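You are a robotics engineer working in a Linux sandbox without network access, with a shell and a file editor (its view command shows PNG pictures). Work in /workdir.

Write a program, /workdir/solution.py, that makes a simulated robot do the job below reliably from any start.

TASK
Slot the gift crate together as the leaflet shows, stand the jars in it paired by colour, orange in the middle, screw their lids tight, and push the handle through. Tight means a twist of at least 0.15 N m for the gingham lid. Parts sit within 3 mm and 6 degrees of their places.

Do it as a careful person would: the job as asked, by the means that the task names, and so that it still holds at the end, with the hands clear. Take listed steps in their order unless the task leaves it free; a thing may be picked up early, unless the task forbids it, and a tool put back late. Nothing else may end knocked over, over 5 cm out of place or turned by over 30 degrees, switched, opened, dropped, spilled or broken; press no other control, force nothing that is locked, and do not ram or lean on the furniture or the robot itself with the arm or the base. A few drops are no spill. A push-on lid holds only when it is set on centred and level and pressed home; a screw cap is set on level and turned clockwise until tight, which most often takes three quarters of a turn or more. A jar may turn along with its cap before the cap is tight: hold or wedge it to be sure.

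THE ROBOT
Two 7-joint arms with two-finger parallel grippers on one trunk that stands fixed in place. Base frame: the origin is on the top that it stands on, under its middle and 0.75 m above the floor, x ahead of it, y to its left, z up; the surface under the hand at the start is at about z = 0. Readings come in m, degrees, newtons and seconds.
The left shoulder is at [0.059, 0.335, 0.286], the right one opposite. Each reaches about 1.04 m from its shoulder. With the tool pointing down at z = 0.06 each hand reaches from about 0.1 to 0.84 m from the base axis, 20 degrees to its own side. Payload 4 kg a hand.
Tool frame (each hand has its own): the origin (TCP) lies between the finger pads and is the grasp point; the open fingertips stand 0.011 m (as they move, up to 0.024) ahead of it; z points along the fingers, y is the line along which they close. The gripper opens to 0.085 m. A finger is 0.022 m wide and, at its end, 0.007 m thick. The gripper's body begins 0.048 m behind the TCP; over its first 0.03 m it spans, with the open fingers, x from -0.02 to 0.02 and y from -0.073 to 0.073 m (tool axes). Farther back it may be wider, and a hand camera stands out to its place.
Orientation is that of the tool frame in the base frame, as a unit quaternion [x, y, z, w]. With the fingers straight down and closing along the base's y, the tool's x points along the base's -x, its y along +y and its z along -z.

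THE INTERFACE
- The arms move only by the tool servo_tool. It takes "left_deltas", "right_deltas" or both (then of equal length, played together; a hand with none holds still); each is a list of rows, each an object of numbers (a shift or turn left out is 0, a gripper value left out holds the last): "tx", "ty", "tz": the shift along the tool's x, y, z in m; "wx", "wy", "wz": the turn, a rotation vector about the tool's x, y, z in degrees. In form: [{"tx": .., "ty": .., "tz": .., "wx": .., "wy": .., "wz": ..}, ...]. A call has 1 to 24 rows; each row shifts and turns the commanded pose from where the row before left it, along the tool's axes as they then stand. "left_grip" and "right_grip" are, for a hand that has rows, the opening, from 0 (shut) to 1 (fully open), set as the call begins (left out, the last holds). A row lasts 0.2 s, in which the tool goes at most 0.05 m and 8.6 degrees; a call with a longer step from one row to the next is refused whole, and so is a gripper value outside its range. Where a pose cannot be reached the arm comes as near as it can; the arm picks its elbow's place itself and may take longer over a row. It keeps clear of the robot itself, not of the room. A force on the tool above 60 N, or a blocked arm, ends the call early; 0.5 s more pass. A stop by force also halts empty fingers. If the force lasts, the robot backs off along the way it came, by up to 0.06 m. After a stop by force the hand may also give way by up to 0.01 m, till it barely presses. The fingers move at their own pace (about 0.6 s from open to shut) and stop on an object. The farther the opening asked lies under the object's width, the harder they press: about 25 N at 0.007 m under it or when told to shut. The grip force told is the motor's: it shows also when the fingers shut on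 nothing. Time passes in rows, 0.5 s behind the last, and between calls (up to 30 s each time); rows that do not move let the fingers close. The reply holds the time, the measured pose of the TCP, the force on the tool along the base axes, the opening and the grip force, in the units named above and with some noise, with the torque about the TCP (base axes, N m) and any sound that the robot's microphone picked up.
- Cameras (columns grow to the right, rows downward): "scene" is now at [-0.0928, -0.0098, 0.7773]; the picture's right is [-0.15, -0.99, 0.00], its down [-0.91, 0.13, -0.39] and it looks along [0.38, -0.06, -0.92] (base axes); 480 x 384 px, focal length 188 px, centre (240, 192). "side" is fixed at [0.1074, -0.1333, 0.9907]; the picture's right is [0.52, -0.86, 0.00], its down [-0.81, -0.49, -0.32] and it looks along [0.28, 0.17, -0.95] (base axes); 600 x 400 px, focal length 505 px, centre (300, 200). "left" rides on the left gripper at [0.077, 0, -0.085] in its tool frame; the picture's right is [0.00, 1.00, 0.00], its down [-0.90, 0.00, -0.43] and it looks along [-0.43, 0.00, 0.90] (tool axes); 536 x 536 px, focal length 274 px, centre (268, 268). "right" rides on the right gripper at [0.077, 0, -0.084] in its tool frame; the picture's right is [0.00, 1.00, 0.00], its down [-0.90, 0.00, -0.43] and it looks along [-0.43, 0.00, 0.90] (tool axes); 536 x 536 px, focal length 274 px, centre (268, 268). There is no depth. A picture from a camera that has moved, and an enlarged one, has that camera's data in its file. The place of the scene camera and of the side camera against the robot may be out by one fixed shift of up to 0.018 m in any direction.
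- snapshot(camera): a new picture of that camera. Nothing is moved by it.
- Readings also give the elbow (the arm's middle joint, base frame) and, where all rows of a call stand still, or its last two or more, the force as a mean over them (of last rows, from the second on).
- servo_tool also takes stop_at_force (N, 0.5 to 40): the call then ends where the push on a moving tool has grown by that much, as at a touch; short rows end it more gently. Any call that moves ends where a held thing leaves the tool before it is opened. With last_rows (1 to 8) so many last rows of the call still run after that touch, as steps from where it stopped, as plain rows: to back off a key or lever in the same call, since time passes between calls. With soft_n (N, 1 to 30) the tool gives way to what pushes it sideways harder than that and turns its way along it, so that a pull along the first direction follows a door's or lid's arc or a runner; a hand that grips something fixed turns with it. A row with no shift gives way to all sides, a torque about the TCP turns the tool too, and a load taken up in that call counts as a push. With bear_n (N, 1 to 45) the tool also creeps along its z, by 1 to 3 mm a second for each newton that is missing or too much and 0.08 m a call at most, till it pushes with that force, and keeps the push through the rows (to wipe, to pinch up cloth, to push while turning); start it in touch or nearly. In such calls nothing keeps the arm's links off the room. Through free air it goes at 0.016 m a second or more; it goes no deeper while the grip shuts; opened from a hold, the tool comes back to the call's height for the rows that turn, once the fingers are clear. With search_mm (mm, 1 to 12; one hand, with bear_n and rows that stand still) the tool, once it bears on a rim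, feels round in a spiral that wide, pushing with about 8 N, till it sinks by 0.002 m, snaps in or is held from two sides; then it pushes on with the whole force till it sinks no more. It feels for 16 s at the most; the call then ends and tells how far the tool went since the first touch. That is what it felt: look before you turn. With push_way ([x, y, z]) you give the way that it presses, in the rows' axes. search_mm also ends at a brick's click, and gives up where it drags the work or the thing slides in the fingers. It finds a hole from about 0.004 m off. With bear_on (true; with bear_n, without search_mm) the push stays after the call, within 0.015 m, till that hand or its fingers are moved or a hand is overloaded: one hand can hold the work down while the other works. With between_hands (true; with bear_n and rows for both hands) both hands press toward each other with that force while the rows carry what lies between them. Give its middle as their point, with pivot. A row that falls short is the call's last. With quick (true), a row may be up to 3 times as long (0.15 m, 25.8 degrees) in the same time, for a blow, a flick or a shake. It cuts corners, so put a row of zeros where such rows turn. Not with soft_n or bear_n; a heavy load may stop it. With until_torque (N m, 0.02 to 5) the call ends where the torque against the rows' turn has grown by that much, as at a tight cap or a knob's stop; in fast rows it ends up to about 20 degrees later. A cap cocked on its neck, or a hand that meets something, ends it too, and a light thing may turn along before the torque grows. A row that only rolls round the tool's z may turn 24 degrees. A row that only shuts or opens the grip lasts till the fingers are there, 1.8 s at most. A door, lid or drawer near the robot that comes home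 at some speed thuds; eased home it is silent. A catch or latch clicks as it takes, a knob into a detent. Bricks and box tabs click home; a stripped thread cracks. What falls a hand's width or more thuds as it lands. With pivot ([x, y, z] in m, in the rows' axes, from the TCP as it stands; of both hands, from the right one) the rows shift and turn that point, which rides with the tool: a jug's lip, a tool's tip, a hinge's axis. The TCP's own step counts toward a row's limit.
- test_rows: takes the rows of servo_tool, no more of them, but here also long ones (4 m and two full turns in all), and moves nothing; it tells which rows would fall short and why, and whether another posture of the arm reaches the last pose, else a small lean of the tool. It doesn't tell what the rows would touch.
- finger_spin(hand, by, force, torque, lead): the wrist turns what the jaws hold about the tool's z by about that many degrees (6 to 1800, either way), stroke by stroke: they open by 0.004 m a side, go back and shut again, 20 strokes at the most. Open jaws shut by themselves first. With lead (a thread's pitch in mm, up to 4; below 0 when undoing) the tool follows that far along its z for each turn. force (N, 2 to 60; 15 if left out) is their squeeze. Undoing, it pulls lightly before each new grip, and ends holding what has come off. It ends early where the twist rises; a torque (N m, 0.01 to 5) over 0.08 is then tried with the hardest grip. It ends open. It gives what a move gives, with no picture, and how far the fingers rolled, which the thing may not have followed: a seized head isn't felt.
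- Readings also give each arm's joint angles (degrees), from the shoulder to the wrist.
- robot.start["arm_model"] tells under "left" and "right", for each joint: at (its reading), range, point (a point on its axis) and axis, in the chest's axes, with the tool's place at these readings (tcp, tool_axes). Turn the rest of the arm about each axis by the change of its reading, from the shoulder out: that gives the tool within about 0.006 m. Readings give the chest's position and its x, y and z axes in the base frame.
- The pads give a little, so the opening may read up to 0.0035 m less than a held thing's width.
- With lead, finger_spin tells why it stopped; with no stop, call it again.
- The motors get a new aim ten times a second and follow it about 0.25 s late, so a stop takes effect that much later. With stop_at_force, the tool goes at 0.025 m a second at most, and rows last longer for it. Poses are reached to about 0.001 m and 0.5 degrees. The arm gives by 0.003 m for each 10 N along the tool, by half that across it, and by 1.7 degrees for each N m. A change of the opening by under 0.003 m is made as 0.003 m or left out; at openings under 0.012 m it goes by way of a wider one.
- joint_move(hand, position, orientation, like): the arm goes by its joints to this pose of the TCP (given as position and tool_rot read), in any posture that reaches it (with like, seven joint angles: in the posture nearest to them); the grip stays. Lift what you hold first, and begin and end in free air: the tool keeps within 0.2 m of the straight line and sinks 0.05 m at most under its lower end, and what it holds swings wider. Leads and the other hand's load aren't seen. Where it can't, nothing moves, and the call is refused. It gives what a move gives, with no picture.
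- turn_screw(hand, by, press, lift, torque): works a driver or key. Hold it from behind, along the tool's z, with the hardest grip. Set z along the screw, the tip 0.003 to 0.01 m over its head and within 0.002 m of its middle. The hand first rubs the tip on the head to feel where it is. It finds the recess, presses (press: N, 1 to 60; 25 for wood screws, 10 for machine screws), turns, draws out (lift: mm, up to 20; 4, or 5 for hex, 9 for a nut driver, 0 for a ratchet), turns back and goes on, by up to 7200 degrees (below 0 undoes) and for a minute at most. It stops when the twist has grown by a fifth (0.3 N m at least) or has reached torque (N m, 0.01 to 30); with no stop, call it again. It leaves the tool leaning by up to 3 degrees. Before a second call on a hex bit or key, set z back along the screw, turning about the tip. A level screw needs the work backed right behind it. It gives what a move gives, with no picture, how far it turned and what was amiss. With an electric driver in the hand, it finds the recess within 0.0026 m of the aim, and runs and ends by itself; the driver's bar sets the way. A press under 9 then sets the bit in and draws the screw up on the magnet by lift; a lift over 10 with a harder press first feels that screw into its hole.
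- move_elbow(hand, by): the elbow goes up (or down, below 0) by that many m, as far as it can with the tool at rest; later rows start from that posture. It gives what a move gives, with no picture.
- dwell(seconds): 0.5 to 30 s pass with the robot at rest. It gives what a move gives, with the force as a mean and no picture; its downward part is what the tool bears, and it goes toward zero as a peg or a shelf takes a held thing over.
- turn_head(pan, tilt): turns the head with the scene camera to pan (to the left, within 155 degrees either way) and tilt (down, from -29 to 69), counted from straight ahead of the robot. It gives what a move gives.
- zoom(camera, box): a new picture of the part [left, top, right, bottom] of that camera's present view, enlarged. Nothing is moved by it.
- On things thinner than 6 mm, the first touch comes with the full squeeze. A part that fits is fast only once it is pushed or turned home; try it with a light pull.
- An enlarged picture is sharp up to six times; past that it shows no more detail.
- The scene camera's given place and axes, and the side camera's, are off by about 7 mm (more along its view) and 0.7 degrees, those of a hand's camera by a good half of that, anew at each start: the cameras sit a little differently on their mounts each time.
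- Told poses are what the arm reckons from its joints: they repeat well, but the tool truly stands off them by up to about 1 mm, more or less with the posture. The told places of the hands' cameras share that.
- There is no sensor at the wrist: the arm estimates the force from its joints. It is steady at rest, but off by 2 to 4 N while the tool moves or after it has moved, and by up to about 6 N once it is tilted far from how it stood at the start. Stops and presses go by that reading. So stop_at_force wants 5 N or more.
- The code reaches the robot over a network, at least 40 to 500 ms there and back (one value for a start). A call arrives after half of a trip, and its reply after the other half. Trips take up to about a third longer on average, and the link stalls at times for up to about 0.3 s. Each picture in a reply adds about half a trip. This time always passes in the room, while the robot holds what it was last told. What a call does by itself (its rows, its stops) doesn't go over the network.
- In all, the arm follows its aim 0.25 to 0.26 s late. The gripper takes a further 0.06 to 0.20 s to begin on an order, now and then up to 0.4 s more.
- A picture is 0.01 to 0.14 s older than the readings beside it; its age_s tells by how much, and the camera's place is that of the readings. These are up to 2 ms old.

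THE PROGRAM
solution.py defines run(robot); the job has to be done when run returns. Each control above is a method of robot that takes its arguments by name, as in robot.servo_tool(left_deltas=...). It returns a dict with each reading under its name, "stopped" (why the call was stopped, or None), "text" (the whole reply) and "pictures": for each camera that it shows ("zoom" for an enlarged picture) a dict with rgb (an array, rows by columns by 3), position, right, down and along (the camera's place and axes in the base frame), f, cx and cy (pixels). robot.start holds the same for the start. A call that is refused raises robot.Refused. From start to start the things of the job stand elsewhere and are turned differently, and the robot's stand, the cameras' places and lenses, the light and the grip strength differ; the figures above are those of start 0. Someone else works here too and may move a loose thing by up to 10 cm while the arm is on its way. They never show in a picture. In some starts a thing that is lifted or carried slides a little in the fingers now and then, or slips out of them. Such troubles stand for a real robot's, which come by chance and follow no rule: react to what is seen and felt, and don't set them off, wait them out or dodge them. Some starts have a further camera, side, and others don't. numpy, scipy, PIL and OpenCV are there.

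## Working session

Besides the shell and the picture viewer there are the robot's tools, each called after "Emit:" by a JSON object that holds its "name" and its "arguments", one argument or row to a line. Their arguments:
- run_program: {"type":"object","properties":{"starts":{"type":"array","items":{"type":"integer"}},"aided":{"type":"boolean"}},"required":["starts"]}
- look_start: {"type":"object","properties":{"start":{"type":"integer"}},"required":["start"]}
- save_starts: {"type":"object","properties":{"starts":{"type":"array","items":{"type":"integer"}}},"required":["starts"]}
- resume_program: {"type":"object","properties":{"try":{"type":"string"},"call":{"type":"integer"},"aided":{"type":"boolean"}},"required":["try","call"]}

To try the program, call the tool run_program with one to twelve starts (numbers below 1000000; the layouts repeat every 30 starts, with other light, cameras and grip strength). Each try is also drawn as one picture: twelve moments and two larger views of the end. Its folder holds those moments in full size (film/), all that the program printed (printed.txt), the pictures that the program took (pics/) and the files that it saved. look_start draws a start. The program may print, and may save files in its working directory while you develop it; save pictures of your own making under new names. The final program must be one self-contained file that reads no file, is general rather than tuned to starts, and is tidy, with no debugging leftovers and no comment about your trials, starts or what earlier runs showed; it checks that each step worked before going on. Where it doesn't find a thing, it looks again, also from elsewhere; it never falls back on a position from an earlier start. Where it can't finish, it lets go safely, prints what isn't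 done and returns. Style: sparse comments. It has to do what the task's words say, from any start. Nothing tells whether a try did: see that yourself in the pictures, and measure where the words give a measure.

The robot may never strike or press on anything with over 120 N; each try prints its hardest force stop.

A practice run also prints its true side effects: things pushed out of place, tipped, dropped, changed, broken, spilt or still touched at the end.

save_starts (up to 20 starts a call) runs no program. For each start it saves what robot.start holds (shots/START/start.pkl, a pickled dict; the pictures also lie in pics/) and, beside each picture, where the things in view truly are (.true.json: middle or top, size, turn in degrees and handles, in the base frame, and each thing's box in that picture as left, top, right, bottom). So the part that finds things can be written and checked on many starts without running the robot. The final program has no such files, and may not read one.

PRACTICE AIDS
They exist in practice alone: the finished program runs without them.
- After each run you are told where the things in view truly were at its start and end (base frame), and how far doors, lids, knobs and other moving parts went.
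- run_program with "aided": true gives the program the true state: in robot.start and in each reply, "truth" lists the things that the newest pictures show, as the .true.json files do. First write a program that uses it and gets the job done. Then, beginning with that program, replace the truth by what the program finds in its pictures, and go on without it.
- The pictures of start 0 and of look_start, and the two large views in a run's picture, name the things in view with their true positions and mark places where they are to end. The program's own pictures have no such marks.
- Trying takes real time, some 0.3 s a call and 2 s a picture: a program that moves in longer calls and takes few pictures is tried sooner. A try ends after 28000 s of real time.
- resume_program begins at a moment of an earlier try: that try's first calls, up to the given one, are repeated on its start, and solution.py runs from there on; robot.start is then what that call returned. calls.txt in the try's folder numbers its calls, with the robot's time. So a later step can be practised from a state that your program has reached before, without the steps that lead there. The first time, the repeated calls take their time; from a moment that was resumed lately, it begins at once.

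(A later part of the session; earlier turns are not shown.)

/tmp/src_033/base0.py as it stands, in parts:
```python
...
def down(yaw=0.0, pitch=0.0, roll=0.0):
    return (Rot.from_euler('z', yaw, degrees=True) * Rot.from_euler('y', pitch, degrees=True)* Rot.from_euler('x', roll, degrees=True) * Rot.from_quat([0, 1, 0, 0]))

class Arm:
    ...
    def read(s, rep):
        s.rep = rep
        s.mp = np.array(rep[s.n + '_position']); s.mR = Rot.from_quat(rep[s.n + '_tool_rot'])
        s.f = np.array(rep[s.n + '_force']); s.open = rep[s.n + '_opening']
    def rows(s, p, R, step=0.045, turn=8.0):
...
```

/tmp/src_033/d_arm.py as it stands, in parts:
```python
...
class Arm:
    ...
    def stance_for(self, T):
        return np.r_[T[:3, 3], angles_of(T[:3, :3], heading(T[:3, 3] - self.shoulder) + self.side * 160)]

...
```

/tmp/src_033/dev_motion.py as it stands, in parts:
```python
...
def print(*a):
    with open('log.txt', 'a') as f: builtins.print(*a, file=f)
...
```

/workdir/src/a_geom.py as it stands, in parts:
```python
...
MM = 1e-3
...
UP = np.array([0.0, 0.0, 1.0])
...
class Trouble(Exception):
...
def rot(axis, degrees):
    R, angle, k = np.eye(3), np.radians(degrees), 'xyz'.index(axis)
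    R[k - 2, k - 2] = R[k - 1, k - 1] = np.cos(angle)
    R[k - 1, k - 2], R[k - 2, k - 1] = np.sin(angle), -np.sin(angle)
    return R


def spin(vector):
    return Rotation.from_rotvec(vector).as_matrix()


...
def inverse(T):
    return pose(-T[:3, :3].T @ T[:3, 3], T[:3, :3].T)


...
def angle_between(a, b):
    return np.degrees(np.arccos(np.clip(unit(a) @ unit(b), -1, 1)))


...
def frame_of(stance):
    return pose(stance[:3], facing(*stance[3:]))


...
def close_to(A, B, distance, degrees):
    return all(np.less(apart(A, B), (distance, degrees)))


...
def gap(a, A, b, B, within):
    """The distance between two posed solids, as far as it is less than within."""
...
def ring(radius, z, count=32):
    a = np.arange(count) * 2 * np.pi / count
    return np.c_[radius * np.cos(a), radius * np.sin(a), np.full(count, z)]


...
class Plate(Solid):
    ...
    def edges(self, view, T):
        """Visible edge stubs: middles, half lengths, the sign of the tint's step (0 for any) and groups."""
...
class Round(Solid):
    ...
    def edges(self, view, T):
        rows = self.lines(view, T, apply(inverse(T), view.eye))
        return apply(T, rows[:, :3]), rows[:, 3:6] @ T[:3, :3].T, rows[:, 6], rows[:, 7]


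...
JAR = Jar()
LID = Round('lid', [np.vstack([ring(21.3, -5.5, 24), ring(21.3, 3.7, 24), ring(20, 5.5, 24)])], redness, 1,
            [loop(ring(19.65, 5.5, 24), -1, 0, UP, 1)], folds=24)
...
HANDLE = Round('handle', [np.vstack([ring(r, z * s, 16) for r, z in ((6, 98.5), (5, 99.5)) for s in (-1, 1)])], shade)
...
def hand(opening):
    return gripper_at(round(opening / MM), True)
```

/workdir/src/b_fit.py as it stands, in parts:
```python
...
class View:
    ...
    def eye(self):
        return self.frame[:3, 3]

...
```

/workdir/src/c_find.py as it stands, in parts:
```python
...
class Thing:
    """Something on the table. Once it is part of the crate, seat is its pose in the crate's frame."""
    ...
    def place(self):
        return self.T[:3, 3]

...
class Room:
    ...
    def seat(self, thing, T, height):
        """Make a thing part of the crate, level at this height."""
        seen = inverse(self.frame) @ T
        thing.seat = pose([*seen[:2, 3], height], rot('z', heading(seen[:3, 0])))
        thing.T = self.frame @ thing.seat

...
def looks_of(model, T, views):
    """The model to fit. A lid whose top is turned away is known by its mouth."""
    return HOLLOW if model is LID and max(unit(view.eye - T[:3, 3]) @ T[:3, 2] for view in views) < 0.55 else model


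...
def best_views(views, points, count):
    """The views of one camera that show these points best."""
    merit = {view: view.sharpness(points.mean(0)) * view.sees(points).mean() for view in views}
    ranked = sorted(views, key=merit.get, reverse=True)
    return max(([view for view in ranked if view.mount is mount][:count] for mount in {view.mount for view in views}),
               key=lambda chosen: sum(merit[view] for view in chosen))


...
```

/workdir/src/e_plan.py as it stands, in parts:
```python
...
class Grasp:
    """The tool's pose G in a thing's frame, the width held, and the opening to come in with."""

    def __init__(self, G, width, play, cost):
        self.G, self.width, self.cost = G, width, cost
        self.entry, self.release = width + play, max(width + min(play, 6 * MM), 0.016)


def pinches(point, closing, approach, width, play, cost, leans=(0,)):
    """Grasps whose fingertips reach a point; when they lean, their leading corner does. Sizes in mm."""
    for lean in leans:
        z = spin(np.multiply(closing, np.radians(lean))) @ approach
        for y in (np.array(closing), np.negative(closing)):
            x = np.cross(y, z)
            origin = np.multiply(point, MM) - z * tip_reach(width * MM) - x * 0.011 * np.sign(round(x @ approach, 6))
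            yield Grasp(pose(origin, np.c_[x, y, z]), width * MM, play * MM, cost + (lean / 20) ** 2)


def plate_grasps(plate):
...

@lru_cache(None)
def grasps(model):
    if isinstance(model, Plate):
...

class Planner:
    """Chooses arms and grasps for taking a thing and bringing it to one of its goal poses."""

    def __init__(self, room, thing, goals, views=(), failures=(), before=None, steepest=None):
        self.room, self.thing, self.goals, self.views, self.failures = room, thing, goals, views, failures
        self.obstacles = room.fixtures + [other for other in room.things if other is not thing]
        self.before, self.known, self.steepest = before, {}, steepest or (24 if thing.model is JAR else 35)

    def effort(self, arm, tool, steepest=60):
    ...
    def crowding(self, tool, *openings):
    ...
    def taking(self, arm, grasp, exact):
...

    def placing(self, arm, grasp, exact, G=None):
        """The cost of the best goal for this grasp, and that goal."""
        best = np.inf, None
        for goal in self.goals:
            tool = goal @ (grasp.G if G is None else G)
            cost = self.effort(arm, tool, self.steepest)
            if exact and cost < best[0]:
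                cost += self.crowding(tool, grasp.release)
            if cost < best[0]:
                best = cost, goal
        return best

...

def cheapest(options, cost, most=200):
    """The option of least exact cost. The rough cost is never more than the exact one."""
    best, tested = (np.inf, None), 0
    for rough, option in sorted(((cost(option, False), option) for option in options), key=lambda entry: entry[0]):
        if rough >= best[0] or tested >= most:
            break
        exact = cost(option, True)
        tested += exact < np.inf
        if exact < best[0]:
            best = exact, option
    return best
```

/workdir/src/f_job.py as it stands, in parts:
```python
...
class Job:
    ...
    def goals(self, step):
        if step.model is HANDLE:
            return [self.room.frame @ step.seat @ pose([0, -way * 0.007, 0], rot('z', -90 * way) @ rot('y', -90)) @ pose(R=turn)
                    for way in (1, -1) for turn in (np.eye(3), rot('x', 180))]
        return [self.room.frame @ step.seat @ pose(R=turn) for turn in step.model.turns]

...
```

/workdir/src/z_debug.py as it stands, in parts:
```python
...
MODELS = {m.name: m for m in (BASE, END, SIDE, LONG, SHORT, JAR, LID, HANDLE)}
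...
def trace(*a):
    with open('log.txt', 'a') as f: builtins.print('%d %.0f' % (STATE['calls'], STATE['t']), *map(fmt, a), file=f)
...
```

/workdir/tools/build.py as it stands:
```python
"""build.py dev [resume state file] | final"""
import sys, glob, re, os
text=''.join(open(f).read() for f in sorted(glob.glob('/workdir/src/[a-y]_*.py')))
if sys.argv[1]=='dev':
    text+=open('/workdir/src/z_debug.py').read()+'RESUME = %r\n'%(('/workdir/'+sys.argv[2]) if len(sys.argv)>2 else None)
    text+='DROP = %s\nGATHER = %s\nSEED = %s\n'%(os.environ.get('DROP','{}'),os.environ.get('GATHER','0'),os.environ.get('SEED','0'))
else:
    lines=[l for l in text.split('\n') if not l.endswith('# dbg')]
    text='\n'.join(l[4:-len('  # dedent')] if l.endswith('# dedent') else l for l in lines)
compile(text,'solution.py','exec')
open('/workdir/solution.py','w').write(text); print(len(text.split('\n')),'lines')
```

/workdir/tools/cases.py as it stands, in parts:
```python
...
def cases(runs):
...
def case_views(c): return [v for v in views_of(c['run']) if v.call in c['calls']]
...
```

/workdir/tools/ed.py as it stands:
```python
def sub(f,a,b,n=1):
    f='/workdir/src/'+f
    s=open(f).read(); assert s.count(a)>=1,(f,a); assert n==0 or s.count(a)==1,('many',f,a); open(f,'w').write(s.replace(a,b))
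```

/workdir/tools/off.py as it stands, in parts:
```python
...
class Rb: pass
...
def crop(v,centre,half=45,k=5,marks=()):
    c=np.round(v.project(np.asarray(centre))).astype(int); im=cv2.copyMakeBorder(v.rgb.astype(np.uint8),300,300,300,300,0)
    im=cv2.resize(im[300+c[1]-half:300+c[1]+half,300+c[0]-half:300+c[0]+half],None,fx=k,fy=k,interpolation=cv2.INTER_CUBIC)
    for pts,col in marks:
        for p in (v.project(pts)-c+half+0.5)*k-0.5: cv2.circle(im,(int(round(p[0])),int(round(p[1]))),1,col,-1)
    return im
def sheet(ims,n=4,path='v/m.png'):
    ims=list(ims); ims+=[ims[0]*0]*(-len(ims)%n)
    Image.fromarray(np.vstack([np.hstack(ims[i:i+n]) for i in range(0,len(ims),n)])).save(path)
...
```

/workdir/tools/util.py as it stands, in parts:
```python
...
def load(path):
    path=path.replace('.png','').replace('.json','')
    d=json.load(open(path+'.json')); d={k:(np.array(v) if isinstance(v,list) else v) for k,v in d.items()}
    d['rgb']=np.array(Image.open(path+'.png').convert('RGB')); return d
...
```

```bash
cd /workdir; sed -n 421,833p src/f_job.py
```

```text
                self.lost = thing.place
                raise Trouble(f'the {step.name} is not where it was')
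            compare('seen', thing)  # dbg
            if not close_to(before, thing.T, 0.012, 180):
                views = views[-1:]
            self.check_neighbours(thing, views)
            arm, grasp, hover = self.plan(step, thing, views, (arm, frame_of(hover)))
        else:
            raise Trouble(f'the {step.name} was not seen well enough')
        self.travel(arm, hover, grasp.entry)
        self.grip(arm, thing, grasp)
        arm.move(arm.backed(0.03), step=0.01)
        arm.move(self.hover(arm, arm.backed(-0.03), grasp.width))
        return arm

    def check_neighbours(self, thing, views):
        for other in list(self.room.things):
            if other.seat is None and other is not thing and np.linalg.norm(other.place - thing.place) < 0.16:
                if views[-1].sees(apply(other.T, other.model.corners), self.room.others(other)).mean() > 0.85 and len(views) == 1:
                    if not self.room.track(other, views):
                        trace('lost neighbour', other.model.name, other.place)  # dbg

    def grip(self, arm, thing, grasp):
        """Come in along the fingers and shut them on the thing."""
        goal, start = arm.stance_for(thing.T @ grasp.G), arm.stance
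        blocked = arm.feel(goal) and np.linalg.norm(arm.tool[:3, 3] - goal[:3]) > 1.5 * MM
        if not blocked:
            in_hand = inverse(grasp.G)
            in_hand[[0, 2], 3] = (inverse(arm.tool) @ thing.T)[[0, 2], 3]
            arm.shut()
            trace('grip', thing.model.name, arm.opening, grasp.width)  # dbg
            if -3.5 * MM < arm.opening - grasp.width < 2 * MM:
                arm.held, arm.grasp, arm.in_hand = thing, grasp, in_hand
                return
            arm.let_go(grasp.entry)
        self.failures.append((arm, frame_of(goal)))
        arm.move(start, step=0.015)
        raise Trouble(f'the {thing.model.name} was not gripped')

    def check_grip(self, arm, view):
        """See how the thing sits in the fingers. Returns False if it may have slid and this camera can't tell how."""
        thing = arm.held
        compare('held before', thing)  # dbg
        free, axes = (3, 0.7, 2, 0.4, 5, 6 if thing.model in (JAR, LID) else 0.4), view.tool[:3, :3]
        if thing.model is LID:
            T, score = fit_checks(thing.T, [view], free, axes=axes, turns=[0])
        else:
            T, score = best_fit(thing.model, thing.T, [view], free, axes=axes, enough=0.6)
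        compare('held %.2f' % score, Thing(thing.model, T))  # dbg
        kept = close_to(T, thing.T, 3 * MM, 5 if thing.model is JAR else 3)
        if score > 0.45 and (thing.model is LID or not kept):
            arm.in_hand, thing.T = inverse(view.tool) @ T, T
        return thing.model is LID or kept and score > 0.3

    def side_vantage(self, arm):
        """The free stance from which the other hand sees most of the held thing's face, or None."""
        thing, free = arm.held, arm.other
        points, around = apply(thing.T, thing.model.corners), self.room.others(thing) + [(hand(arm.opening), arm.tool)]

        def merit(stance):
            eye = apply(frame_of(stance), free.camera[:3, 3])
            hidden = np.any([model.hides(apply(inverse(T), points), apply(inverse(T), eye), 0) for model, T in around], axis=0)
            return (1 - hidden.mean()) * abs(unit(eye - thing.place) @ arm.tool[:3, 1]) * min(free.yaw_room(stance) / 20, 1)

        stances = [free.aim(thing.place - UP * 0.015, distance, free.side * yaw, pitch, 6)
                   for yaw in range(210, 271, 15) for distance, pitch in ((0.28, -37), (0.28, -45), (0.33, -41))]
        return next((stance for stance in sorted(stances, key=merit, reverse=True) if free.reaches(stance) and not free.cramped(stance)
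                     and self.clearance(free, stance) > 0.019 and free.can_follow(self.route(free, stance, None))), None)

    def sight(self, arm, own):
        """Have the free hand look at the held thing from the side, and note how it has slid in the fingers."""
        thing, free, stance = arm.held, arm.other, self.side_vantage(arm)
        trace('side vantage', stance)  # dbg
        if stance is None:
            return
        with suppress(Trouble):
            self.travel(free, stance)
            view = free.look()
            frame = self.room.fit_crate([view])
            if frame is not None:
                view.move(self.room.frame @ inverse(frame))
            play = (4, 0.7, 4, 0.6, 5, 6 if thing.model is JAR else 0.6)
            T, score = max((best_fit(thing.model, shifted(thing.T, -UP * slid * MM), [own, view], play, self.room.others(thing),
                                     arm.tool[:3, :3], 0.6) for slid in (0, 6, 12, 18)), key=lambda found: found[1])
            compare('sighted %.2f' % score, Thing(thing.model, T))  # dbg
            if score > 0.5:
                arm.in_hand, thing.T = inverse(own.tool) @ T, T
        self.park(free)

    def hand_over(self, giver, planner):
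        thing, taker, first = giver.held, giver.other, inverse(giver.in_hand)
        second = planner.partner(giver, giver.grasp, first)[1]
        if second is None:
            self.put_down(giver)
            raise Trouble(f'the {thing.model.name} was set down for a new grip')
        middle, across = unit(first[:3, 2] + second.G[:3, 2]), unit(first[:3, 2] - second.G[:3, 2]) * giver.side
        R = np.array([np.cross(across, middle), -across, -middle])
        T = pose([0.42, 0, 0.24] - R @ (first[:3, 3] + second.G[:3, 3]) / 2, R)
        self.travel(giver, giver.stance_for(T @ first))
        views = []
        for distance in (0.1, 0.06):
            stance = taker.backed(distance, taker.stance_for(thing.T @ second.G))
            if not views:
                stance = taker.aim(thing.place, 0.19, stance[3] - 25 * taker.side)
                stance = stance if self.clearance(taker, stance) > 0.015 else taker.backed(0.06, stance)
            self.travel(taker, stance, second.entry)
            views.append(taker.look())
            seen = self.room.measure(thing.model, thing.T, views, [thing], 0.72)
            compare('offered %.2f' % seen.score, seen)  # dbg
            if seen.score > 0.5:
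                giver.in_hand, thing.T = inverse(giver.tool) @ seen.T, seen.T
        taker.move(taker.backed(0.055, taker.stance_for(thing.T @ second.G)))
        self.grip(taker, thing, second)
        giver.let_go(giver.grasp.release)
        giver.move(giver.backed(0.08), step=0.015)
        self.park(giver)
        return taker

    def put_down(self, arm):
        """Set what the hand holds on a bare part of the mat, on the face that is lowest."""
        thing = arm.held
        if thing is None:
            return
        self.park(arm.other)
        middle = self.room.frame[:3, 3] + [0.06, 0.22 * arm.side, MAT]
        views = [self.view_of(arm, middle, arm.side * (yaw + np.array([0, 30, -30])), 0.32) for yaw in (60, 150)]
        self.check_grip(arm, views[-1])
        goals = self.room.resting_places(thing, views, middle)
        goal = Planner(self.room, thing, goals, steepest=60).placing(arm, arm.grasp, True, inverse(arm.in_hand))[1]
        if goal is None:
            raise Trouble(f'no room to set the {thing.model.name} down')
        stance = arm.stance_for(goal @ inverse(arm.in_hand))
        self.travel(arm, stance + np.r_[UP * 0.03, 0, 0, 0])
        arm.feel(stance - np.r_[UP * 0.002, 0, 0, 0], force=5.5)
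        arm.let_go(arm.grasp.entry)
        arm.move(self.hover(arm, arm.stance, arm.opening), step=0.02)

    # Putting in

    def carry_out(self, step):
        self.failures = []
        for attempt in range(7):
            try:
                if attempt:
                    self.regroup(attempt)
                if step.thing is None:
                    arm = next((arm for arm in self.arms if arm.held), None) or self.fetch(step, attempt)
                    (self.thread_handle if step.model is HANDLE else self.fit_part)(arm, step)
                if step.model is LID:
                    self.tighten(step)
                elif step.model is HANDLE:
                    self.centre_handle(step)
                step.done = True
                return
            except (Trouble, self.robot.Refused) as trouble:
                print(f'{step.name}: {trouble}')
                trace('TROUBLE', trouble)  # dbg
                self.rise()
        raise Trouble(f'the {step.name} would not go in')

    def rise(self):
        """After a mishap: draw both hands up, and forget a thing that has left the fingers."""
        for arm in self.arms:
            if arm.held and not arm.holds():
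                self.lost = arm.held.place
                self.room.things.remove(arm.held)
                arm.held = None
            if arm.stance[2] < 0.25:
                if not arm.held:
                    arm.attempt(arm.stance, arm.stance, opening=max(arm.asked, arm.opening + 6 * MM * (arm.asked == 0)))
                arm.attempt(arm.backed(0.05), step=0.015)
                arm.attempt(np.r_[arm.stance[:2], max(arm.stance[2], 0.25), arm.stance[3:]], step=0.025)

    def regroup(self, attempt):
        """Have a free hand find the crate again from high up."""
        arm = min(self.arms, key=lambda arm: (arm.held is not None, arm.parked()))
        self.park(arm.other)
        self.find_crate(self.view_of(arm, self.room.frame[:3, 3], arm.side * (np.array([40, 90, 0]) + 30 * attempt), 0.36, high=5))
        if arm.other.held:
            self.park(arm)

    def fit_part(self, arm, step):
        """Put the held thing in its seat, let go and check it."""
        thing = arm.held
        planner = Planner(self.room, thing, self.goals(step))
        if planner.placing(arm, arm.grasp, True, inverse(arm.in_hand))[1] is None:
            arm = self.hand_over(arm, planner)
        goal = planner.placing(arm, arm.grasp, True, inverse(arm.in_hand))[1]
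        if goal is None:
            raise Trouble(f'no room for the hand at the {step.name}\'s seat')
        seat = inverse(self.room.frame) @ goal
        self.lower(arm, step, seat)
        arm.let_go(arm.grasp.release)
        arm.move(self.hover(arm, arm.stance, arm.opening), step=0.02)
        if not self.sits_in(arm, thing, seat):
            raise Trouble(f'the {step.name} is not in its place')
        self.adopt(step, thing)

    def adopt(self, step, thing):
        """Note that a thing is now part of the crate."""
        step.thing = thing
        if step.model is LID:
            step.turned = -wrap(heading(self.jar_under(step).seat[:3, 0]), 90)
        self.room.seat(thing, thing.T if step.model in (JAR, LID) else self.room.frame @ step.seat, step.seat[2, 3])

    def lower(self, arm, step, seat):
        """Bring the held thing over its seat, look, and set it in; where it catches, look again and try beside."""
        def stance(offset):
            return arm.stance_for(self.room.frame @ shifted(seat, offset[:3] * MM, rot('z', offset[3])) @ inverse(arm.in_hand))

        def look(rise, doubt=False):
            self.travel(arm, stance(step.via[0] + [0, 0, rise, 0]))
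            view = arm.look()
            doubt |= not self.check_grip(arm, view)
            self.find_crate(view)
            if doubt:
                self.sight(arm, view)
            return view

        def short(x, y, *path):
            """Press down at this offset. Returns how many mm too high the thing stops."""
            arm.feel(*path, stance(np.array([x, y, -2.5, 0])), force=5.5 if step.model is LID else 8)
            trace('lowered', x, y, arm.held.place[2] - (self.room.frame @ seat)[2, 3]); compare('lowered', arm.held)  # dbg
            return (arm.held.place[2] - (self.room.frame @ seat)[2, 3]) / MM

        def lid_on(high):
            """Feel for the neck from just above the rim: a lid that is partly on would pull its jar out if lifted."""
            for x, y, _ in (*ring(1.6, 0, 6)[[1, 4, 2, 5, 0, 3]], *ring(3.1, 0, 8), (0, 0, 0)):
                if 2.5 <= high < 4.3:
                    high = min(high, short(*apply(inverse(self.room.frame), arm.held.place)[:2] / MM - seat[:2, 3] / MM))
                if not 2.5 <= high < 7.5:
                    break
                arm.move(arm.backed(4 * MM), *[stance(np.array([x, y, 9, 0]))] * 2, step=0.004)
                high = short(x, y)
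            return high < 2.5

        for attempt, (x, y) in enumerate(((0, 0), (0, 0), (1.5, 0), (-1.5, 0), (0, 1.5), (0, -1.5))[:2 if step.model is LID else 6]):
            if step.model is LID:
                view = look(55)
                look(0)
                self.room.locate_jar(self.jar_under(step), [view], 3, 0)
                compare('jar', self.jar_under(step))  # dbg
                step.seat[:2, 3] = seat[:2, 3] = self.jar_under(step).seat[:2, 3]
            else:
                look(30, attempt > 0 or step.model is not JAR)
                look(0)
            path = [stance(offset + [x, y, 0, 0]) for offset in step.via]
            arm.move(path[0], path[0], step=0.01)
            high = short(x, y, *path[1:])
            if lid_on(high) if step.model is LID else high < (9 if step.model is JAR else 4):
                return
            arm.move(*[s for s in path[::-1] if s[2] > arm.stance[2]] or [path[0]], step=0.01)
        raise Trouble(f'the {arm.held.model.name} catches')

    def sits_in(self, arm, thing, seat):
        """Measure a part that was let go: a plate from two sides, and any part from more if that leaves doubt."""
        arm.move(arm.stance)
        views = [arm.look()]
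        for turn in (70, 110, None):
            self.find_crate(views[-1])
            if len(views) > 1 or not isinstance(thing.model, Plate):
                seen = self.room.measure_seated(thing, views)
                compare('placed %.2f' % seen.score, seen)  # dbg
                if seen.score > 0.5 and close_to(seen.T, self.room.frame @ seat, *{JAR: (4 * MM, 12), LID: (5 * MM, 12)}.get(thing.model, (3 * MM, 6))):
                    thing.T = seen.T
                    return True
            if turn:
                views.append(self.view_of(arm, thing.place, arm.stance[3] + np.array([turn, -turn, 180 - turn, turn - 180]), pitch=8))
        thing.T = self.room.measure(thing.model, thing.T, views, [thing], 0.72).T
        return False

    # Lids

    def jar_under(self, step):
        return min((s.thing for s in self.steps if s.model is JAR), key=lambda jar: np.linalg.norm(jar.seat[:2, 3] - step.seat[:2, 3]))

    def stroke_range(self, arm, lid, jar):
        """The widest yaws between which the open hand can sweep round a lid with the lid in view."""
        place, top = lid.place + UP * (tip_reach(LID_WIDTH) - 1 * MM), lid.place + UP * LID.height / 2
        around = self.room.nearby(LID, lid.T, [lid, jar], 0.1)

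        def fits(yaw):
            tool = pose(place, facing(yaw))
            eye = apply(tool, arm.camera[:3, 3])
            return arm.reaches(np.r_[place, yaw, 0, 0], 0) and all(
                gap(hand(LID_RELEASE), tool, model, T, 1 * MM) > 0.3 * MM
                and not model.hides(apply(inverse(T), [top]), apply(inverse(T), eye), 2 * MM)[0] for model, T in around)

        yaws = heading(place - arm.shoulder) + arm.side * 160 + np.arange(-150, 151, 3)
        spans = np.flatnonzero(np.diff(np.r_[0, [fits(yaw) for yaw in yaws], 0])).reshape(-1, 2)
        trace('spans', arm.name, [(yaws[a].round(), yaws[b - 1].round()) for a, b in spans])  # dbg
        if not len(spans):
            return 0.0, 0.0
        first, last = max(spans, key=lambda span: min(span[1] - span[0], 23) - abs(span.mean() - 50) / 100)
        middle, half = (yaws[first] + yaws[last - 1]) / 2, min((yaws[last - 1] - yaws[first]) / 2 - 2, 31)
        return middle - half, middle + half

    def view_lid(self, arm, step):
        """Look at a lid on its jar. Returns by how many degrees the jar stands askew in its cell."""
        lid, jar, view = step.thing, self.jar_under(step), arm.look()
        self.find_crate(view)
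        seen = self.room.measure_lid(lid, [view])
        compare('lid on %.2f' % seen.score, seen)  # dbg
        if seen.score > 0.6:
            step.turned -= wrap(heading(seen.T[:3, 0]) - heading(lid.T[:3, 0]))
            self.room.seat(lid, seen.T, lid.seat[2, 3])
        self.room.seat(jar, pose(lid.place, jar.T[:3, :3]), jar.seat[2, 3])
        self.room.locate_jar(jar, [view], 1, 24)
        compare('jar skew %.1f threaded %.1f' % (wrap(heading(jar.seat[:3, 0]), 90), step.turned + wrap(heading(jar.seat[:3, 0]), 90)), jar)  # dbg
        return wrap(heading(jar.seat[:3, 0]), 90)

    def tighten(self, step):
        """Screw a lid tight, which wedges its jar in the cell, and then turn the jar square again."""
        ranges = {arm: self.stroke_range(arm, step.thing, self.jar_under(step)) for arm in self.arms}
        arm = max(self.arms, key=lambda arm: np.ptp(ranges[arm]) + 12 * (not arm.parked()))
        if np.ptp(ranges[arm]) < 18:
            raise Trouble('no room to turn the lid')
        self.park(arm.other)
        strokes = Strokes(self.room, arm, step, *ranges[arm])
        self.travel(arm, strokes.above(strokes.high, 0.045), LID_WIDTH + 0.009)
        for _ in range(5):
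            skew = self.view_lid(arm, step)
            if step.stalls < 1 + (step.turned + skew < THREAD - 5):
                strokes.take_hold(strokes.high)
                strokes.screw()
                skew = np.clip(THREAD - 1 - step.turned, -36, -15)
            elif abs(skew) > 4:
                strokes.take_hold(strokes.high if skew > 0 else strokes.low)
            else:
                return
            strokes.turn(-skew)
            strokes.leave()
        raise Trouble('the jar does not stand square')

    # Handle

    def thread_handle(self, arm, step):
        goal = Planner(self.room, arm.held, self.goals(step)).placing(arm, arm.grasp, True, inverse(arm.in_hand))[1]
        if goal is None:
            raise Trouble('no room to push the handle in')
        threading = Threading(self, arm, inverse(self.room.frame) @ goal)
        self.travel(arm, threading.stance(0.2, 0.05))
        self.check_grip(arm, arm.look())
        self.travel(arm, threading.stance(0.188))
        try:
            threading.pass_holes()
        except Trouble:
            threading.draw_out()
            raise
        step.thing, arm.held.seat = arm.held, threading.seat
        arm.let_go(arm.grasp.entry)
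        arm.move(self.hover(arm, arm.stance, arm.opening), step=0.02)

    def centre_handle(self, step):
        """Slide the handle, by the end that stands out, till it stands out alike at both ends."""
        handle = step.thing
        arm = next((arm for arm in self.arms if not arm.parked()), self.arms[1])
        self.park(arm.other)
        for _ in range(5):
            yaw = heading(self.room.frame[:3, 0])
            view = self.view_of(arm, (self.room.frame @ step.seat)[:3, 3], [yaw, yaw + 180], 0.2, -10, 5)
            self.find_crate(view)
            ends = self.room.nearby(HANDLE, handle.T, [handle])
            T, score = best_fit(HANDLE, handle.T, [view], (1, 1, 4, 0.5, 0.5, 0), ends, handle.T[:3, :3], 0.85)
            compare('handle in %.2f' % score, Thing(HANDLE, T))  # dbg
            if score < 0.5:
                raise Trouble('the handle is not seen in its holes')
            offset = handle.seat[1, 3] = apply(inverse(self.room.frame), T[:3, 3])[1]
            if abs(offset) < 1.2 * MM:
                return
            side = np.sign(offset) if abs(offset) > 4 * MM else arm.side
            if side != arm.side:
                self.park(arm)
                arm = arm.other
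                self.find_crate(self.view_of(arm, handle.place, [yaw, yaw + 180], 0.2, -10, 5))
            start, goal = (arm.stance_for(self.room.frame @ step.seat @ pose([0, side * 0.1025 + y, tip_reach(0.012) - 0.009], facing(90 * side)))
                           for y in (side * max(side * offset, 0), side * max(-side * offset, 0)))
            self.travel(arm, arm.backed(0.05, start), 0.026)
            if not arm.feel(start):
                arm.shut()
                arm.feel(goal, force=10)
                handle.seat[1, 3] = 0
            arm.let_go(0.026)
            arm.move(arm.backed(0.05), step=0.02)
        raise Trouble('the handle does not stay in the middle')

    # The end

    def inspect(self):
        views = self.look_about(self.room.frame[:3, 3], 0)
        self.room.track_crate(views)
        for step in self.steps:
            seen = self.room.measure(step.model, step.thing.T, views, [step.thing])
            compare('final %.2f' % seen.score, seen)  # dbg

    def withdraw(self):
        """Put down what is held and take both hands away."""
        for arm in self.arms:
            for act in (self.put_down, self.park):
                with suppress(Trouble, self.robot.Refused):
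                    act(arm)


def run(robot):
    job = Job(robot)
    try:
        job.work()
    except (Trouble, robot.Refused) as trouble:
        print('Stopped:', trouble)
    job.withdraw()
    left = [step.name for step in job.steps if not step.done]
    print('Not done: ' + ', '.join(left) if left else 'The crate is packed.')
    finish(job)  # dbg
```

```bash
cd /workdir; cp -r src /tmp/src_035; cat > tools/e1.py <<'EOF'
from ed import sub
sub('e_plan.py','''    """The tool's pose G in a thing's frame, the width held, and the opening to come in with."""

    def __init__(self, G, width, play, cost):
        self.G, self.width, self.cost = G, width, cost
''','''    """The tool's pose G in a thing's frame, the width held, and the opening to come in with. A final one can seat the thing."""

    def __init__(self, G, width, play, cost, final):
        self.G, self.width, self.cost, self.final = G, width, cost, final
''')
sub('e_plan.py','def pinches(point, closing, approach, width, play, cost, leans=(0,)):','def pinches(point, closing, approach, width, play, cost, leans=(0,), final=True):')
sub('e_plan.py','cost + (lean / 20) ** 2)','cost + (lean / 20) ** 2, final)')
s=open('/workdir/src/e_plan.py').read()
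a,b=s.index('@lru_cache(None)\ndef grasps'),s.index('class Planner')
s=s[:a]+'''def handle_grasps():
    for depth, cost in ((9, 0), (4.3, 2)):
        for z in (-94.5, 94.5):
            yield from pinches((-depth, 0, z), (0, 1, 0), (-1, 0, 0), 12, 14, cost)
        for z, roll in product(range(-90, 91, 15), (0, -20, 20)):
            R = rot('z', roll)
            yield from pinches(R @ (-depth, 0, z), R[:, 1], -R[:, 0], 12, 9, cost + (z / 40) ** 2 + (roll / 14) ** 2, final=False)


def jar_grasps():
    for play, cost in ((14, 0), (7, 3)):
        for closing in ring(1, 0, 24)[:12]:
            yield from pinches((0, 0, 16.5), closing, -UP, 36, play, cost)
            for lean in (9, 18, 27, 38, 50):
                yield from pinches((0, 0, 16.5 - min(lean / 9, 2)), closing, -UP, 36, play, cost + 6, (-lean, lean))
        for closing, angle, reach in product(np.eye(3)[:2], range(0, 360, 15), (6, -8)):
            approach = spin(closing * np.radians(angle)) @ UP
            yield from pinches(reach * approach - 9 * UP, closing, approach, 44, play, cost + 8 - reach / 3, final=False)


def lid_grasps():
    for (play, cost), closing, way in product(((14, 0), (7, 3)), ring(1, 0, 24)[:12], (1, -1)):
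        yield from pinches((0, 0, 0.5 * way), closing, -UP * way, 42, play, cost, final=way > 0)
        for lean in (9, 18, 27, 38, 50):
            yield from pinches(UP * way * (0.5 - min(lean / 6, 4.5)), closing, -UP * way, 42, play, cost + 6, (-lean, lean), way > 0)
        yield from pinches(closing * way * 9, UP, -closing * way, 11, play, cost + 10, final=False)


@lru_cache(None)
def grasps(model):
    return list(plate_grasps(model) if isinstance(model, Plate) else {HANDLE: handle_grasps, JAR: jar_grasps, LID: lid_grasps}[model]())


'''+s[b:]
a,b=s.index('    def placing('),s.index('def cheapest')
s=s[:a]+'''    def placing(self, arm, G, opening, exact=True):
        """The cost of the best goal for a hand at G, and that goal."""
        best = np.inf, None
        for goal in self.goals:
            cost = self.effort(arm, goal @ G, self.steepest)
            if exact and cost < best[0]:
                cost += self.crowding(goal @ G, opening)
            if cost < best[0]:
                best = cost, goal
        return best

    def seating(self, arm, grasp, exact):
        if (arm, grasp, exact) not in self.known:
            self.known[arm, grasp, exact] = self.placing(arm, grasp.G, grasp.release, exact)[0] if grasp.final else np.inf
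        return self.known[arm, grasp, exact]

    def goal(self, arm):
        """The best goal for the thing as the hand now holds it, or None."""
        return self.placing(arm, inverse(arm.in_hand), arm.grasp.release)[1] if arm.grasp.final else None

    def partner(self, arm, grasp, G, banned=()):
        """The best grasp for the other hand to take over with, while this one holds the thing at G."""
        def cost(second, exact):
            spread = angle_between(G[:3, 2], second.G[:3, 2])
            if spread < 65 or any(close_to(second.G, other.G, 0.01, 20) for other in banned):
                return np.inf
            total = second.cost + 6 * (spread > 135) + self.seating(arm.other, second, False)
            if exact and total < np.inf:
                room = gap(hand(grasp.entry), G, hand(second.entry), second.G, 0.02)
                if room < 7 * MM:
                    return np.inf
                total += (10 - room / (2 * MM)) ** 2 / 4 + self.seating(arm.other, second, True) - self.seating(arm.other, second, False)
            return total
        return cheapest([second for second in grasps(self.thing.model) if second.final and second.G[2, 2] < -0.9], cost, 30)

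    def choose(self, arms):
        """An arm and a grasp to take the thing with: straight to its goal, else by a change of hands, else to set it down."""
        def direct(option, exact):
            cost = self.taking(*option, exact) if option[1].final else np.inf
            return cost + self.seating(*option, exact) if cost < np.inf else cost

        def handed(option, exact):
            cost = self.taking(*option, exact)
            return cost + self.partner(*option, option[1].G)[0] if exact and cost < np.inf else cost

        def moved(option, exact):
            return self.taking(*option, exact) + 15 * (self.thing.model in (JAR, LID) and option[1].G[2, 2] > -0.6)

        options = [(arm, grasp) for arm in arms for grasp in grasps(self.thing.model)]
        for cost, most in ((direct, 200), (handed, 25), (moved, 50)):
            if cost is not handed or self.thing.model is not HANDLE and (self.thing.T[2, 2] < 0.7 or isinstance(self.thing.model, Plate)):
                total, option = cheapest(options, cost, most)
                if option:
                    trace('plan', cost.__name__, self.thing.model.name, total, option[0].name, option[0].stance_for(self.thing.T @ option[1].G), option[1].entry)  # dbg
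                    return option
        raise Trouble(f'the {self.thing.model.name} is out of the fingers\\' reach')


'''+s[b:]
open('/workdir/src/e_plan.py','w').write(s)
sub('f_job.py',"Planner(self.room, thing, goals, steepest=60).placing(arm, arm.grasp, True, inverse(arm.in_hand))[1]","Planner(self.room, thing, goals, steepest=60).placing(arm, inverse(arm.in_hand), arm.grasp.entry)[1]")
sub('f_job.py',"planner.placing(arm, arm.grasp, True, inverse(arm.in_hand))[1]","planner.goal(arm)",0)
sub('f_job.py',"self.goals(step)).placing(arm, arm.grasp, True, inverse(arm.in_hand))[1]","self.goals(step)).goal(arm)")
EOF
cd tools; python3 e1.py; cd ..; python3 tools/build.py dev
cat > tools/feas.py <<'EOF'
"""feas.py part [cases] : which plan each dropped thing gets"""
from cases import *
LOGS=[]; S.trace=lambda *a: LOGS.append(a)
cs=cases(sorted(glob.glob('runs/034*')))
OLD={}
for f in glob.glob('v/rum_*.pkl'): OLD.update(pickle.load(open(f,'rb')))
def setup(k):
    c=cs[k]; d=pickle.load(open(c['run']+'/looks.pkl','rb'))
    l=[l for l in d['looks'] if l['call'] in c['calls']][-7:][0]
    rb=Rb(); rb.start=pickle.load(open('shots/0/start.pkl','rb')); job=Job(rb); job.room=R(l['things'],c['run']+'/state0.pkl')
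    for a in job.arms: a.stance=a.park; a.tool=frame_of(a.park)
    n,T,sc,jam=OLD[k][0]; t=Thing(S.MODELS[n],T,sc); t.jam=jam; job.room.things.append(t)
    for s in job.steps:
        s.thing=next((x for x in job.room.things if x.seat is not None and x.model is s.model and np.linalg.norm(x.seat[:3,3]-s.seat[:3,3])<0.01),None)
    step=next(s for s in job.steps if s.model is t.model and s.jam==t.jam and not s.thing)
    return job,t,step
if __name__=='__main__':
  for k,c in enumerate(cs):
    if not OLD.get(k) or (len(sys.argv)>2 and str(k) not in sys.argv[2:]) or (len(sys.argv)==2 and k%2!=int(sys.argv[1])): continue
    job,t,step=setup(k); t0=time.time(); LOGS.clear()
    try:
        arm,g=Planner(job.room,t,job.goals(step)).choose(job.arms); how='%s %.0f lean %.0f w%.0f'%(LOGS[-1][1],LOGS[-1][3],angle_between((t.T@g.G)[:3,2],-UP),g.width*1000)
    except Trouble: how='NONE'
    print(k,t.model.name.split()[0],'%.2f'%t.score,(t.place*100).round().astype(int),'z%.0f y%.0f'%(angle_between(t.T[:3,2],UP),angle_between(t.T[:3,1],UP)),how,'%.0fs'%(time.time()-t0),flush=True)
EOF
(python3 tools/feas.py 0 > v/f0.txt 2>&1 &  python3 tools/feas.py 1 > v/f1.txt 2>&1; wait); sort -n v/f0.txt v/f1.txt | grep -v ' direct [0-9] ' | cut -c1-90
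```

```text
2493 lines
0 handle 0.88 [ 48 -12   2] z90 y90 direct 56 lean 0 w12 0s
1 jar 0.78 [ 50 -28   3] z180 y90 handed 24 lean 45 w44 1s
2 jar 0.84 [ 56 -25   3] z33 y123 moved 7 lean 12 w44 1s
3 lid 0.90 [ 23 -32   1] z0 y90 direct 29 lean 27 w42 1s
4 jar 0.74 [44 -6  4] z127 y50 handed 30 lean 51 w44 2s
5 lid 0.80 [ 10 -27   1] z0 y90 moved 28 lean 38 w42 0s
6 jar 0.77 [ 51 -24   3] z90 y180 handed 11 lean 0 w44 4s
7 lid 0.86 [ 30 -32   1] z0 y90 direct 37 lean 9 w42 3s
8 jar 0.80 [ 43 -31   3] z180 y90 handed 12 lean 0 w44 1s
9 lid 0.87 [ 40 -23   2] z15 y76 direct 17 lean 24 w42 4s
10 end 0.89 [42  9  2] z90 y180 handed 4 lean 0 w38 0s
12 side 0.89 [50 16  3] z89 y4 handed 1 lean 4 w38 2s
13 side 0.86 [46 19  3] z96 y169 handed 2 lean 11 w38 2s
14 long 0.93 [50 28  3] z82 y170 handed 2 lean 10 w30 2s
16 handle 0.96 [52  0  3] z88 y90 direct 10 lean 2 w12 0s
18 lid 0.89 [ 36 -33   1] z0 y90 direct 35 lean 0 w42 4s
20 lid 0.88 [ 29 -17   1] z0 y90 direct 22 lean 0 w42 4s
22 lid 0.85 [ 33 -31   2] z16 y98 direct 20 lean 16 w42 3s
24 lid 0.67 [ 36 -15   1] z180 y90 handed 47 lean 0 w42 3s
25 jar 0.83 [ 54 -22   3] z90 y0 handed 6 lean 0 w44 0s
26 lid 0.69 [ 39 -16   3] z80 y17 handed 12 lean 10 w11 2s
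27 handle 0.95 [ 48 -12   2] z90 y90 direct 57 lean 0 w12 0s
28 jar 0.81 [43  2  4] z60 y30 handed 20 lean 15 w44 13s
29 lid 0.95 [ 36 -33   1] z0 y90 direct 35 lean 0 w42 3s
31 lid 0.94 [ 36 -15   1] z0 y90 direct 42 lean 0 w42 5s
32 jar 0.73 [ 57 -17   3] z113 y157 handed 10 lean 7 w44 1s
33 lid 0.85 [43 -7  1] z0 y90 direct 42 lean 0 w42 4s
34 lid 0.92 [ 29 -32   1] z0 y90 direct 34 lean 9 w42 2s
36 lid 0.74 [ 45 -12   2] z151 y77 handed 21 lean 9 w42 3s
37 long 0.91 [38 26  1] z90 y0 handed 51 lean 0 w30 3s
38 short 0.84 [38 -2  4] z28 y118 NONE 1s
40 handle 0.93 [51  0  2] z90 y90 direct 48 lean 0 w12 0s
41 jar 0.75 [32 -1  4] z90 y0 NONE 1s
42 lid 0.57 [45  5  2] z154 y87 handed 35 lean 26 w42 3s
43 jar 0.69 [ 47 -13   4] z180 y90 handed 23 lean 45 w44 1s
44 lid 0.87 [45  5  2] z155 y78 handed 30 lean 25 w42 3s
46 short 0.92 [43  1  2] z0 y90 direct 19 lean 12 w8 1s
47 short 0.94 [54 -9  1] z90 y180 handed 39 lean 20 w30 13s
48 handle 0.93 [45 -9  2] z90 y90 direct 56 lean 0 w12 0s
50 lid 0.92 [ 30 -14   1] z0 y90 direct 37 lean 0 w42 5s
52 lid 0.73 [ 38 -19   2] z157 y86 handed 36 lean 23 w42 2s
53 side 0.87 [49 25  2] z119 y29 NONE 1s
54 side 0.80 [44 21  2] z124 y146 NONE 1s
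55 long 0.86 [42  2  3] z89 y1 handed 10 lean 1 w30 4s
56 short 0.82 [48 -4  1] z90 y0 handed 66 lean 35 w46 2s
57 short 0.80 [26  5  2] z96 y21 handed 8 lean 6 w30 13s
60 lid 0.57 [43 -9  3] z90 y90 handed 18 lean 30 w11 3s
62 lid 0.87 [ 29 -33   1] z0 y90 direct 28 lean 9 w42 3s
63 end 0.88 [48 -2  3] z84 y174 handed 14 lean 21 w38 0s
64 end 0.86 [29 12  4] z79 y168 handed 3 lean 12 w38 0s
68 short 0.91 [ 48 -21   1] z90 y0 handed 63 lean 0 w30 6s
70 jar 0.81 [ 44 -29   3] z90 y180 handed 6 lean 0 w44 0s
71 jar 0.73 [51 -1  4] z92 y153 handed 15 lean 27 w44 2s
72 lid 0.89 [ 38 -29   1] z0 y90 direct 41 lean 0 w42 4s
73 handle 0.86 [44  5  1] z90 y90 direct 58 lean 0 w12 0s
74 jar 0.82 [ 32 -20   4] z90 y27 handed 22 lean 27 w44 6s
75 lid 0.74 [48 -7  1] z180 y90 handed 47 lean 0 w42 3s
77 lid 0.74 [32  5  4] z112 y96 NONE 1s
78 jar 0.88 [43 -5  4] z51 y39 direct 20 lean 42 w36 1s
79 lid 0.77 [36 -5  3] z180 y90 NONE 3s
80 jar 0.80 [ 57 -10   3] z91 y27 NONE 0s
81 lid 0.75 [37 -6  4] z179 y90 NONE 2s
82 jar 0.83 [ 48 -30   3] z90 y180 handed 6 lean 0 w44 0s
83 lid 0.90 [ 28 -27   2] z16 y75 direct 11 lean 23 w42 1s
84 handle 0.92 [ 47 -21   2] z90 y90 direct 59 lean 0 w12 0s
85 jar 0.73 [ 52 -10   4] z76 y14 direct 46 lean 58 w36 0s
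86 lid 0.87 [ 36 -33   1] z0 y90 direct 35 lean 0 w42 4s
87 jar 0.82 [46  0  3] z180 y90 handed 12 lean 0 w44 1s
88 lid 0.80 [41 16  1] z0 y90 direct 41 lean 0 w42 4s
90 lid 0.72 [37  0  3] z180 y90 NONE 4s
92 lid 0.87 [ 34 -26   1] z0 y90 direct 42 lean 0 w42 3s
94 lid 0.64 [ 32 -32   1] z166 y103 handed 57 lean 14 w42 3s
```

```bash
cd /workdir; cat > tools/t3.py <<'EOF'
from feas import *
ims=[]
for k in map(int,sys.argv[1:]):
    job,t,step=setup(k); vs=case_views(cs[k])[-7:]
    for v in best_views(vs,t.place[None],2):
        ims.append(crop(v,t.place,110,1.5,[(looks_of(t.model,t.T,[v]).edges(v,t.T)[0],(0,255,0))]))
    pl=Planner(job.room,t,job.goals(step)); rows=[]
    for arm in job.arms:
        for g in grasps(t.model):
            c=pl.taking(arm,g,False)
            if c<np.inf:
                tool=t.T@g.G; gaps=[(min(gap(hand(o),tool,x.model,x.T,0.008) for o in (g.entry,g.width)),getattr(x.model,'name','fix%d'%i)) for i,x in enumerate(pl.obstacles)]
                rows.append((round(min(gaps)[0]*1000,1),min(gaps)[1],round(g.width*1000),round(angle_between(tool[:3,2],-UP))))
    print(k,len(rows),sorted(set(rows),reverse=True)[:4])
sheet(ims,4)
EOF
python3 tools/t3.py 38 53 54 80 | sed 's/np.float64//g'
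```

```text
38 199 [((-3.6), 'side', 8, 36), ((-3.6), 'side', 8, 30), ((-3.7), 'side', 8, 36), ((-3.7), 'side', 8, 30)]
53 410 [((-3.8), 'side', 38, 35), ((-3.8), 'side', 38, 29), ((-3.9), 'side', 38, 44), ((-3.9), 'side', 38, 35)]
54 528 [((-2.1), 'fix1', 8, 56), ((-2.2), 'fix1', 8, 56), ((-2.3), 'fix1', 8, 56), ((-2.7), 'fix2', 8, 56)]
80 80 [((-4.4), 'fix1', 36, 44), ((-6.4), 'fix2', 36, 44), ((-7.0), 'fix1', 36, 51), ((-7.3), 'fix2', 36, 55)]
```

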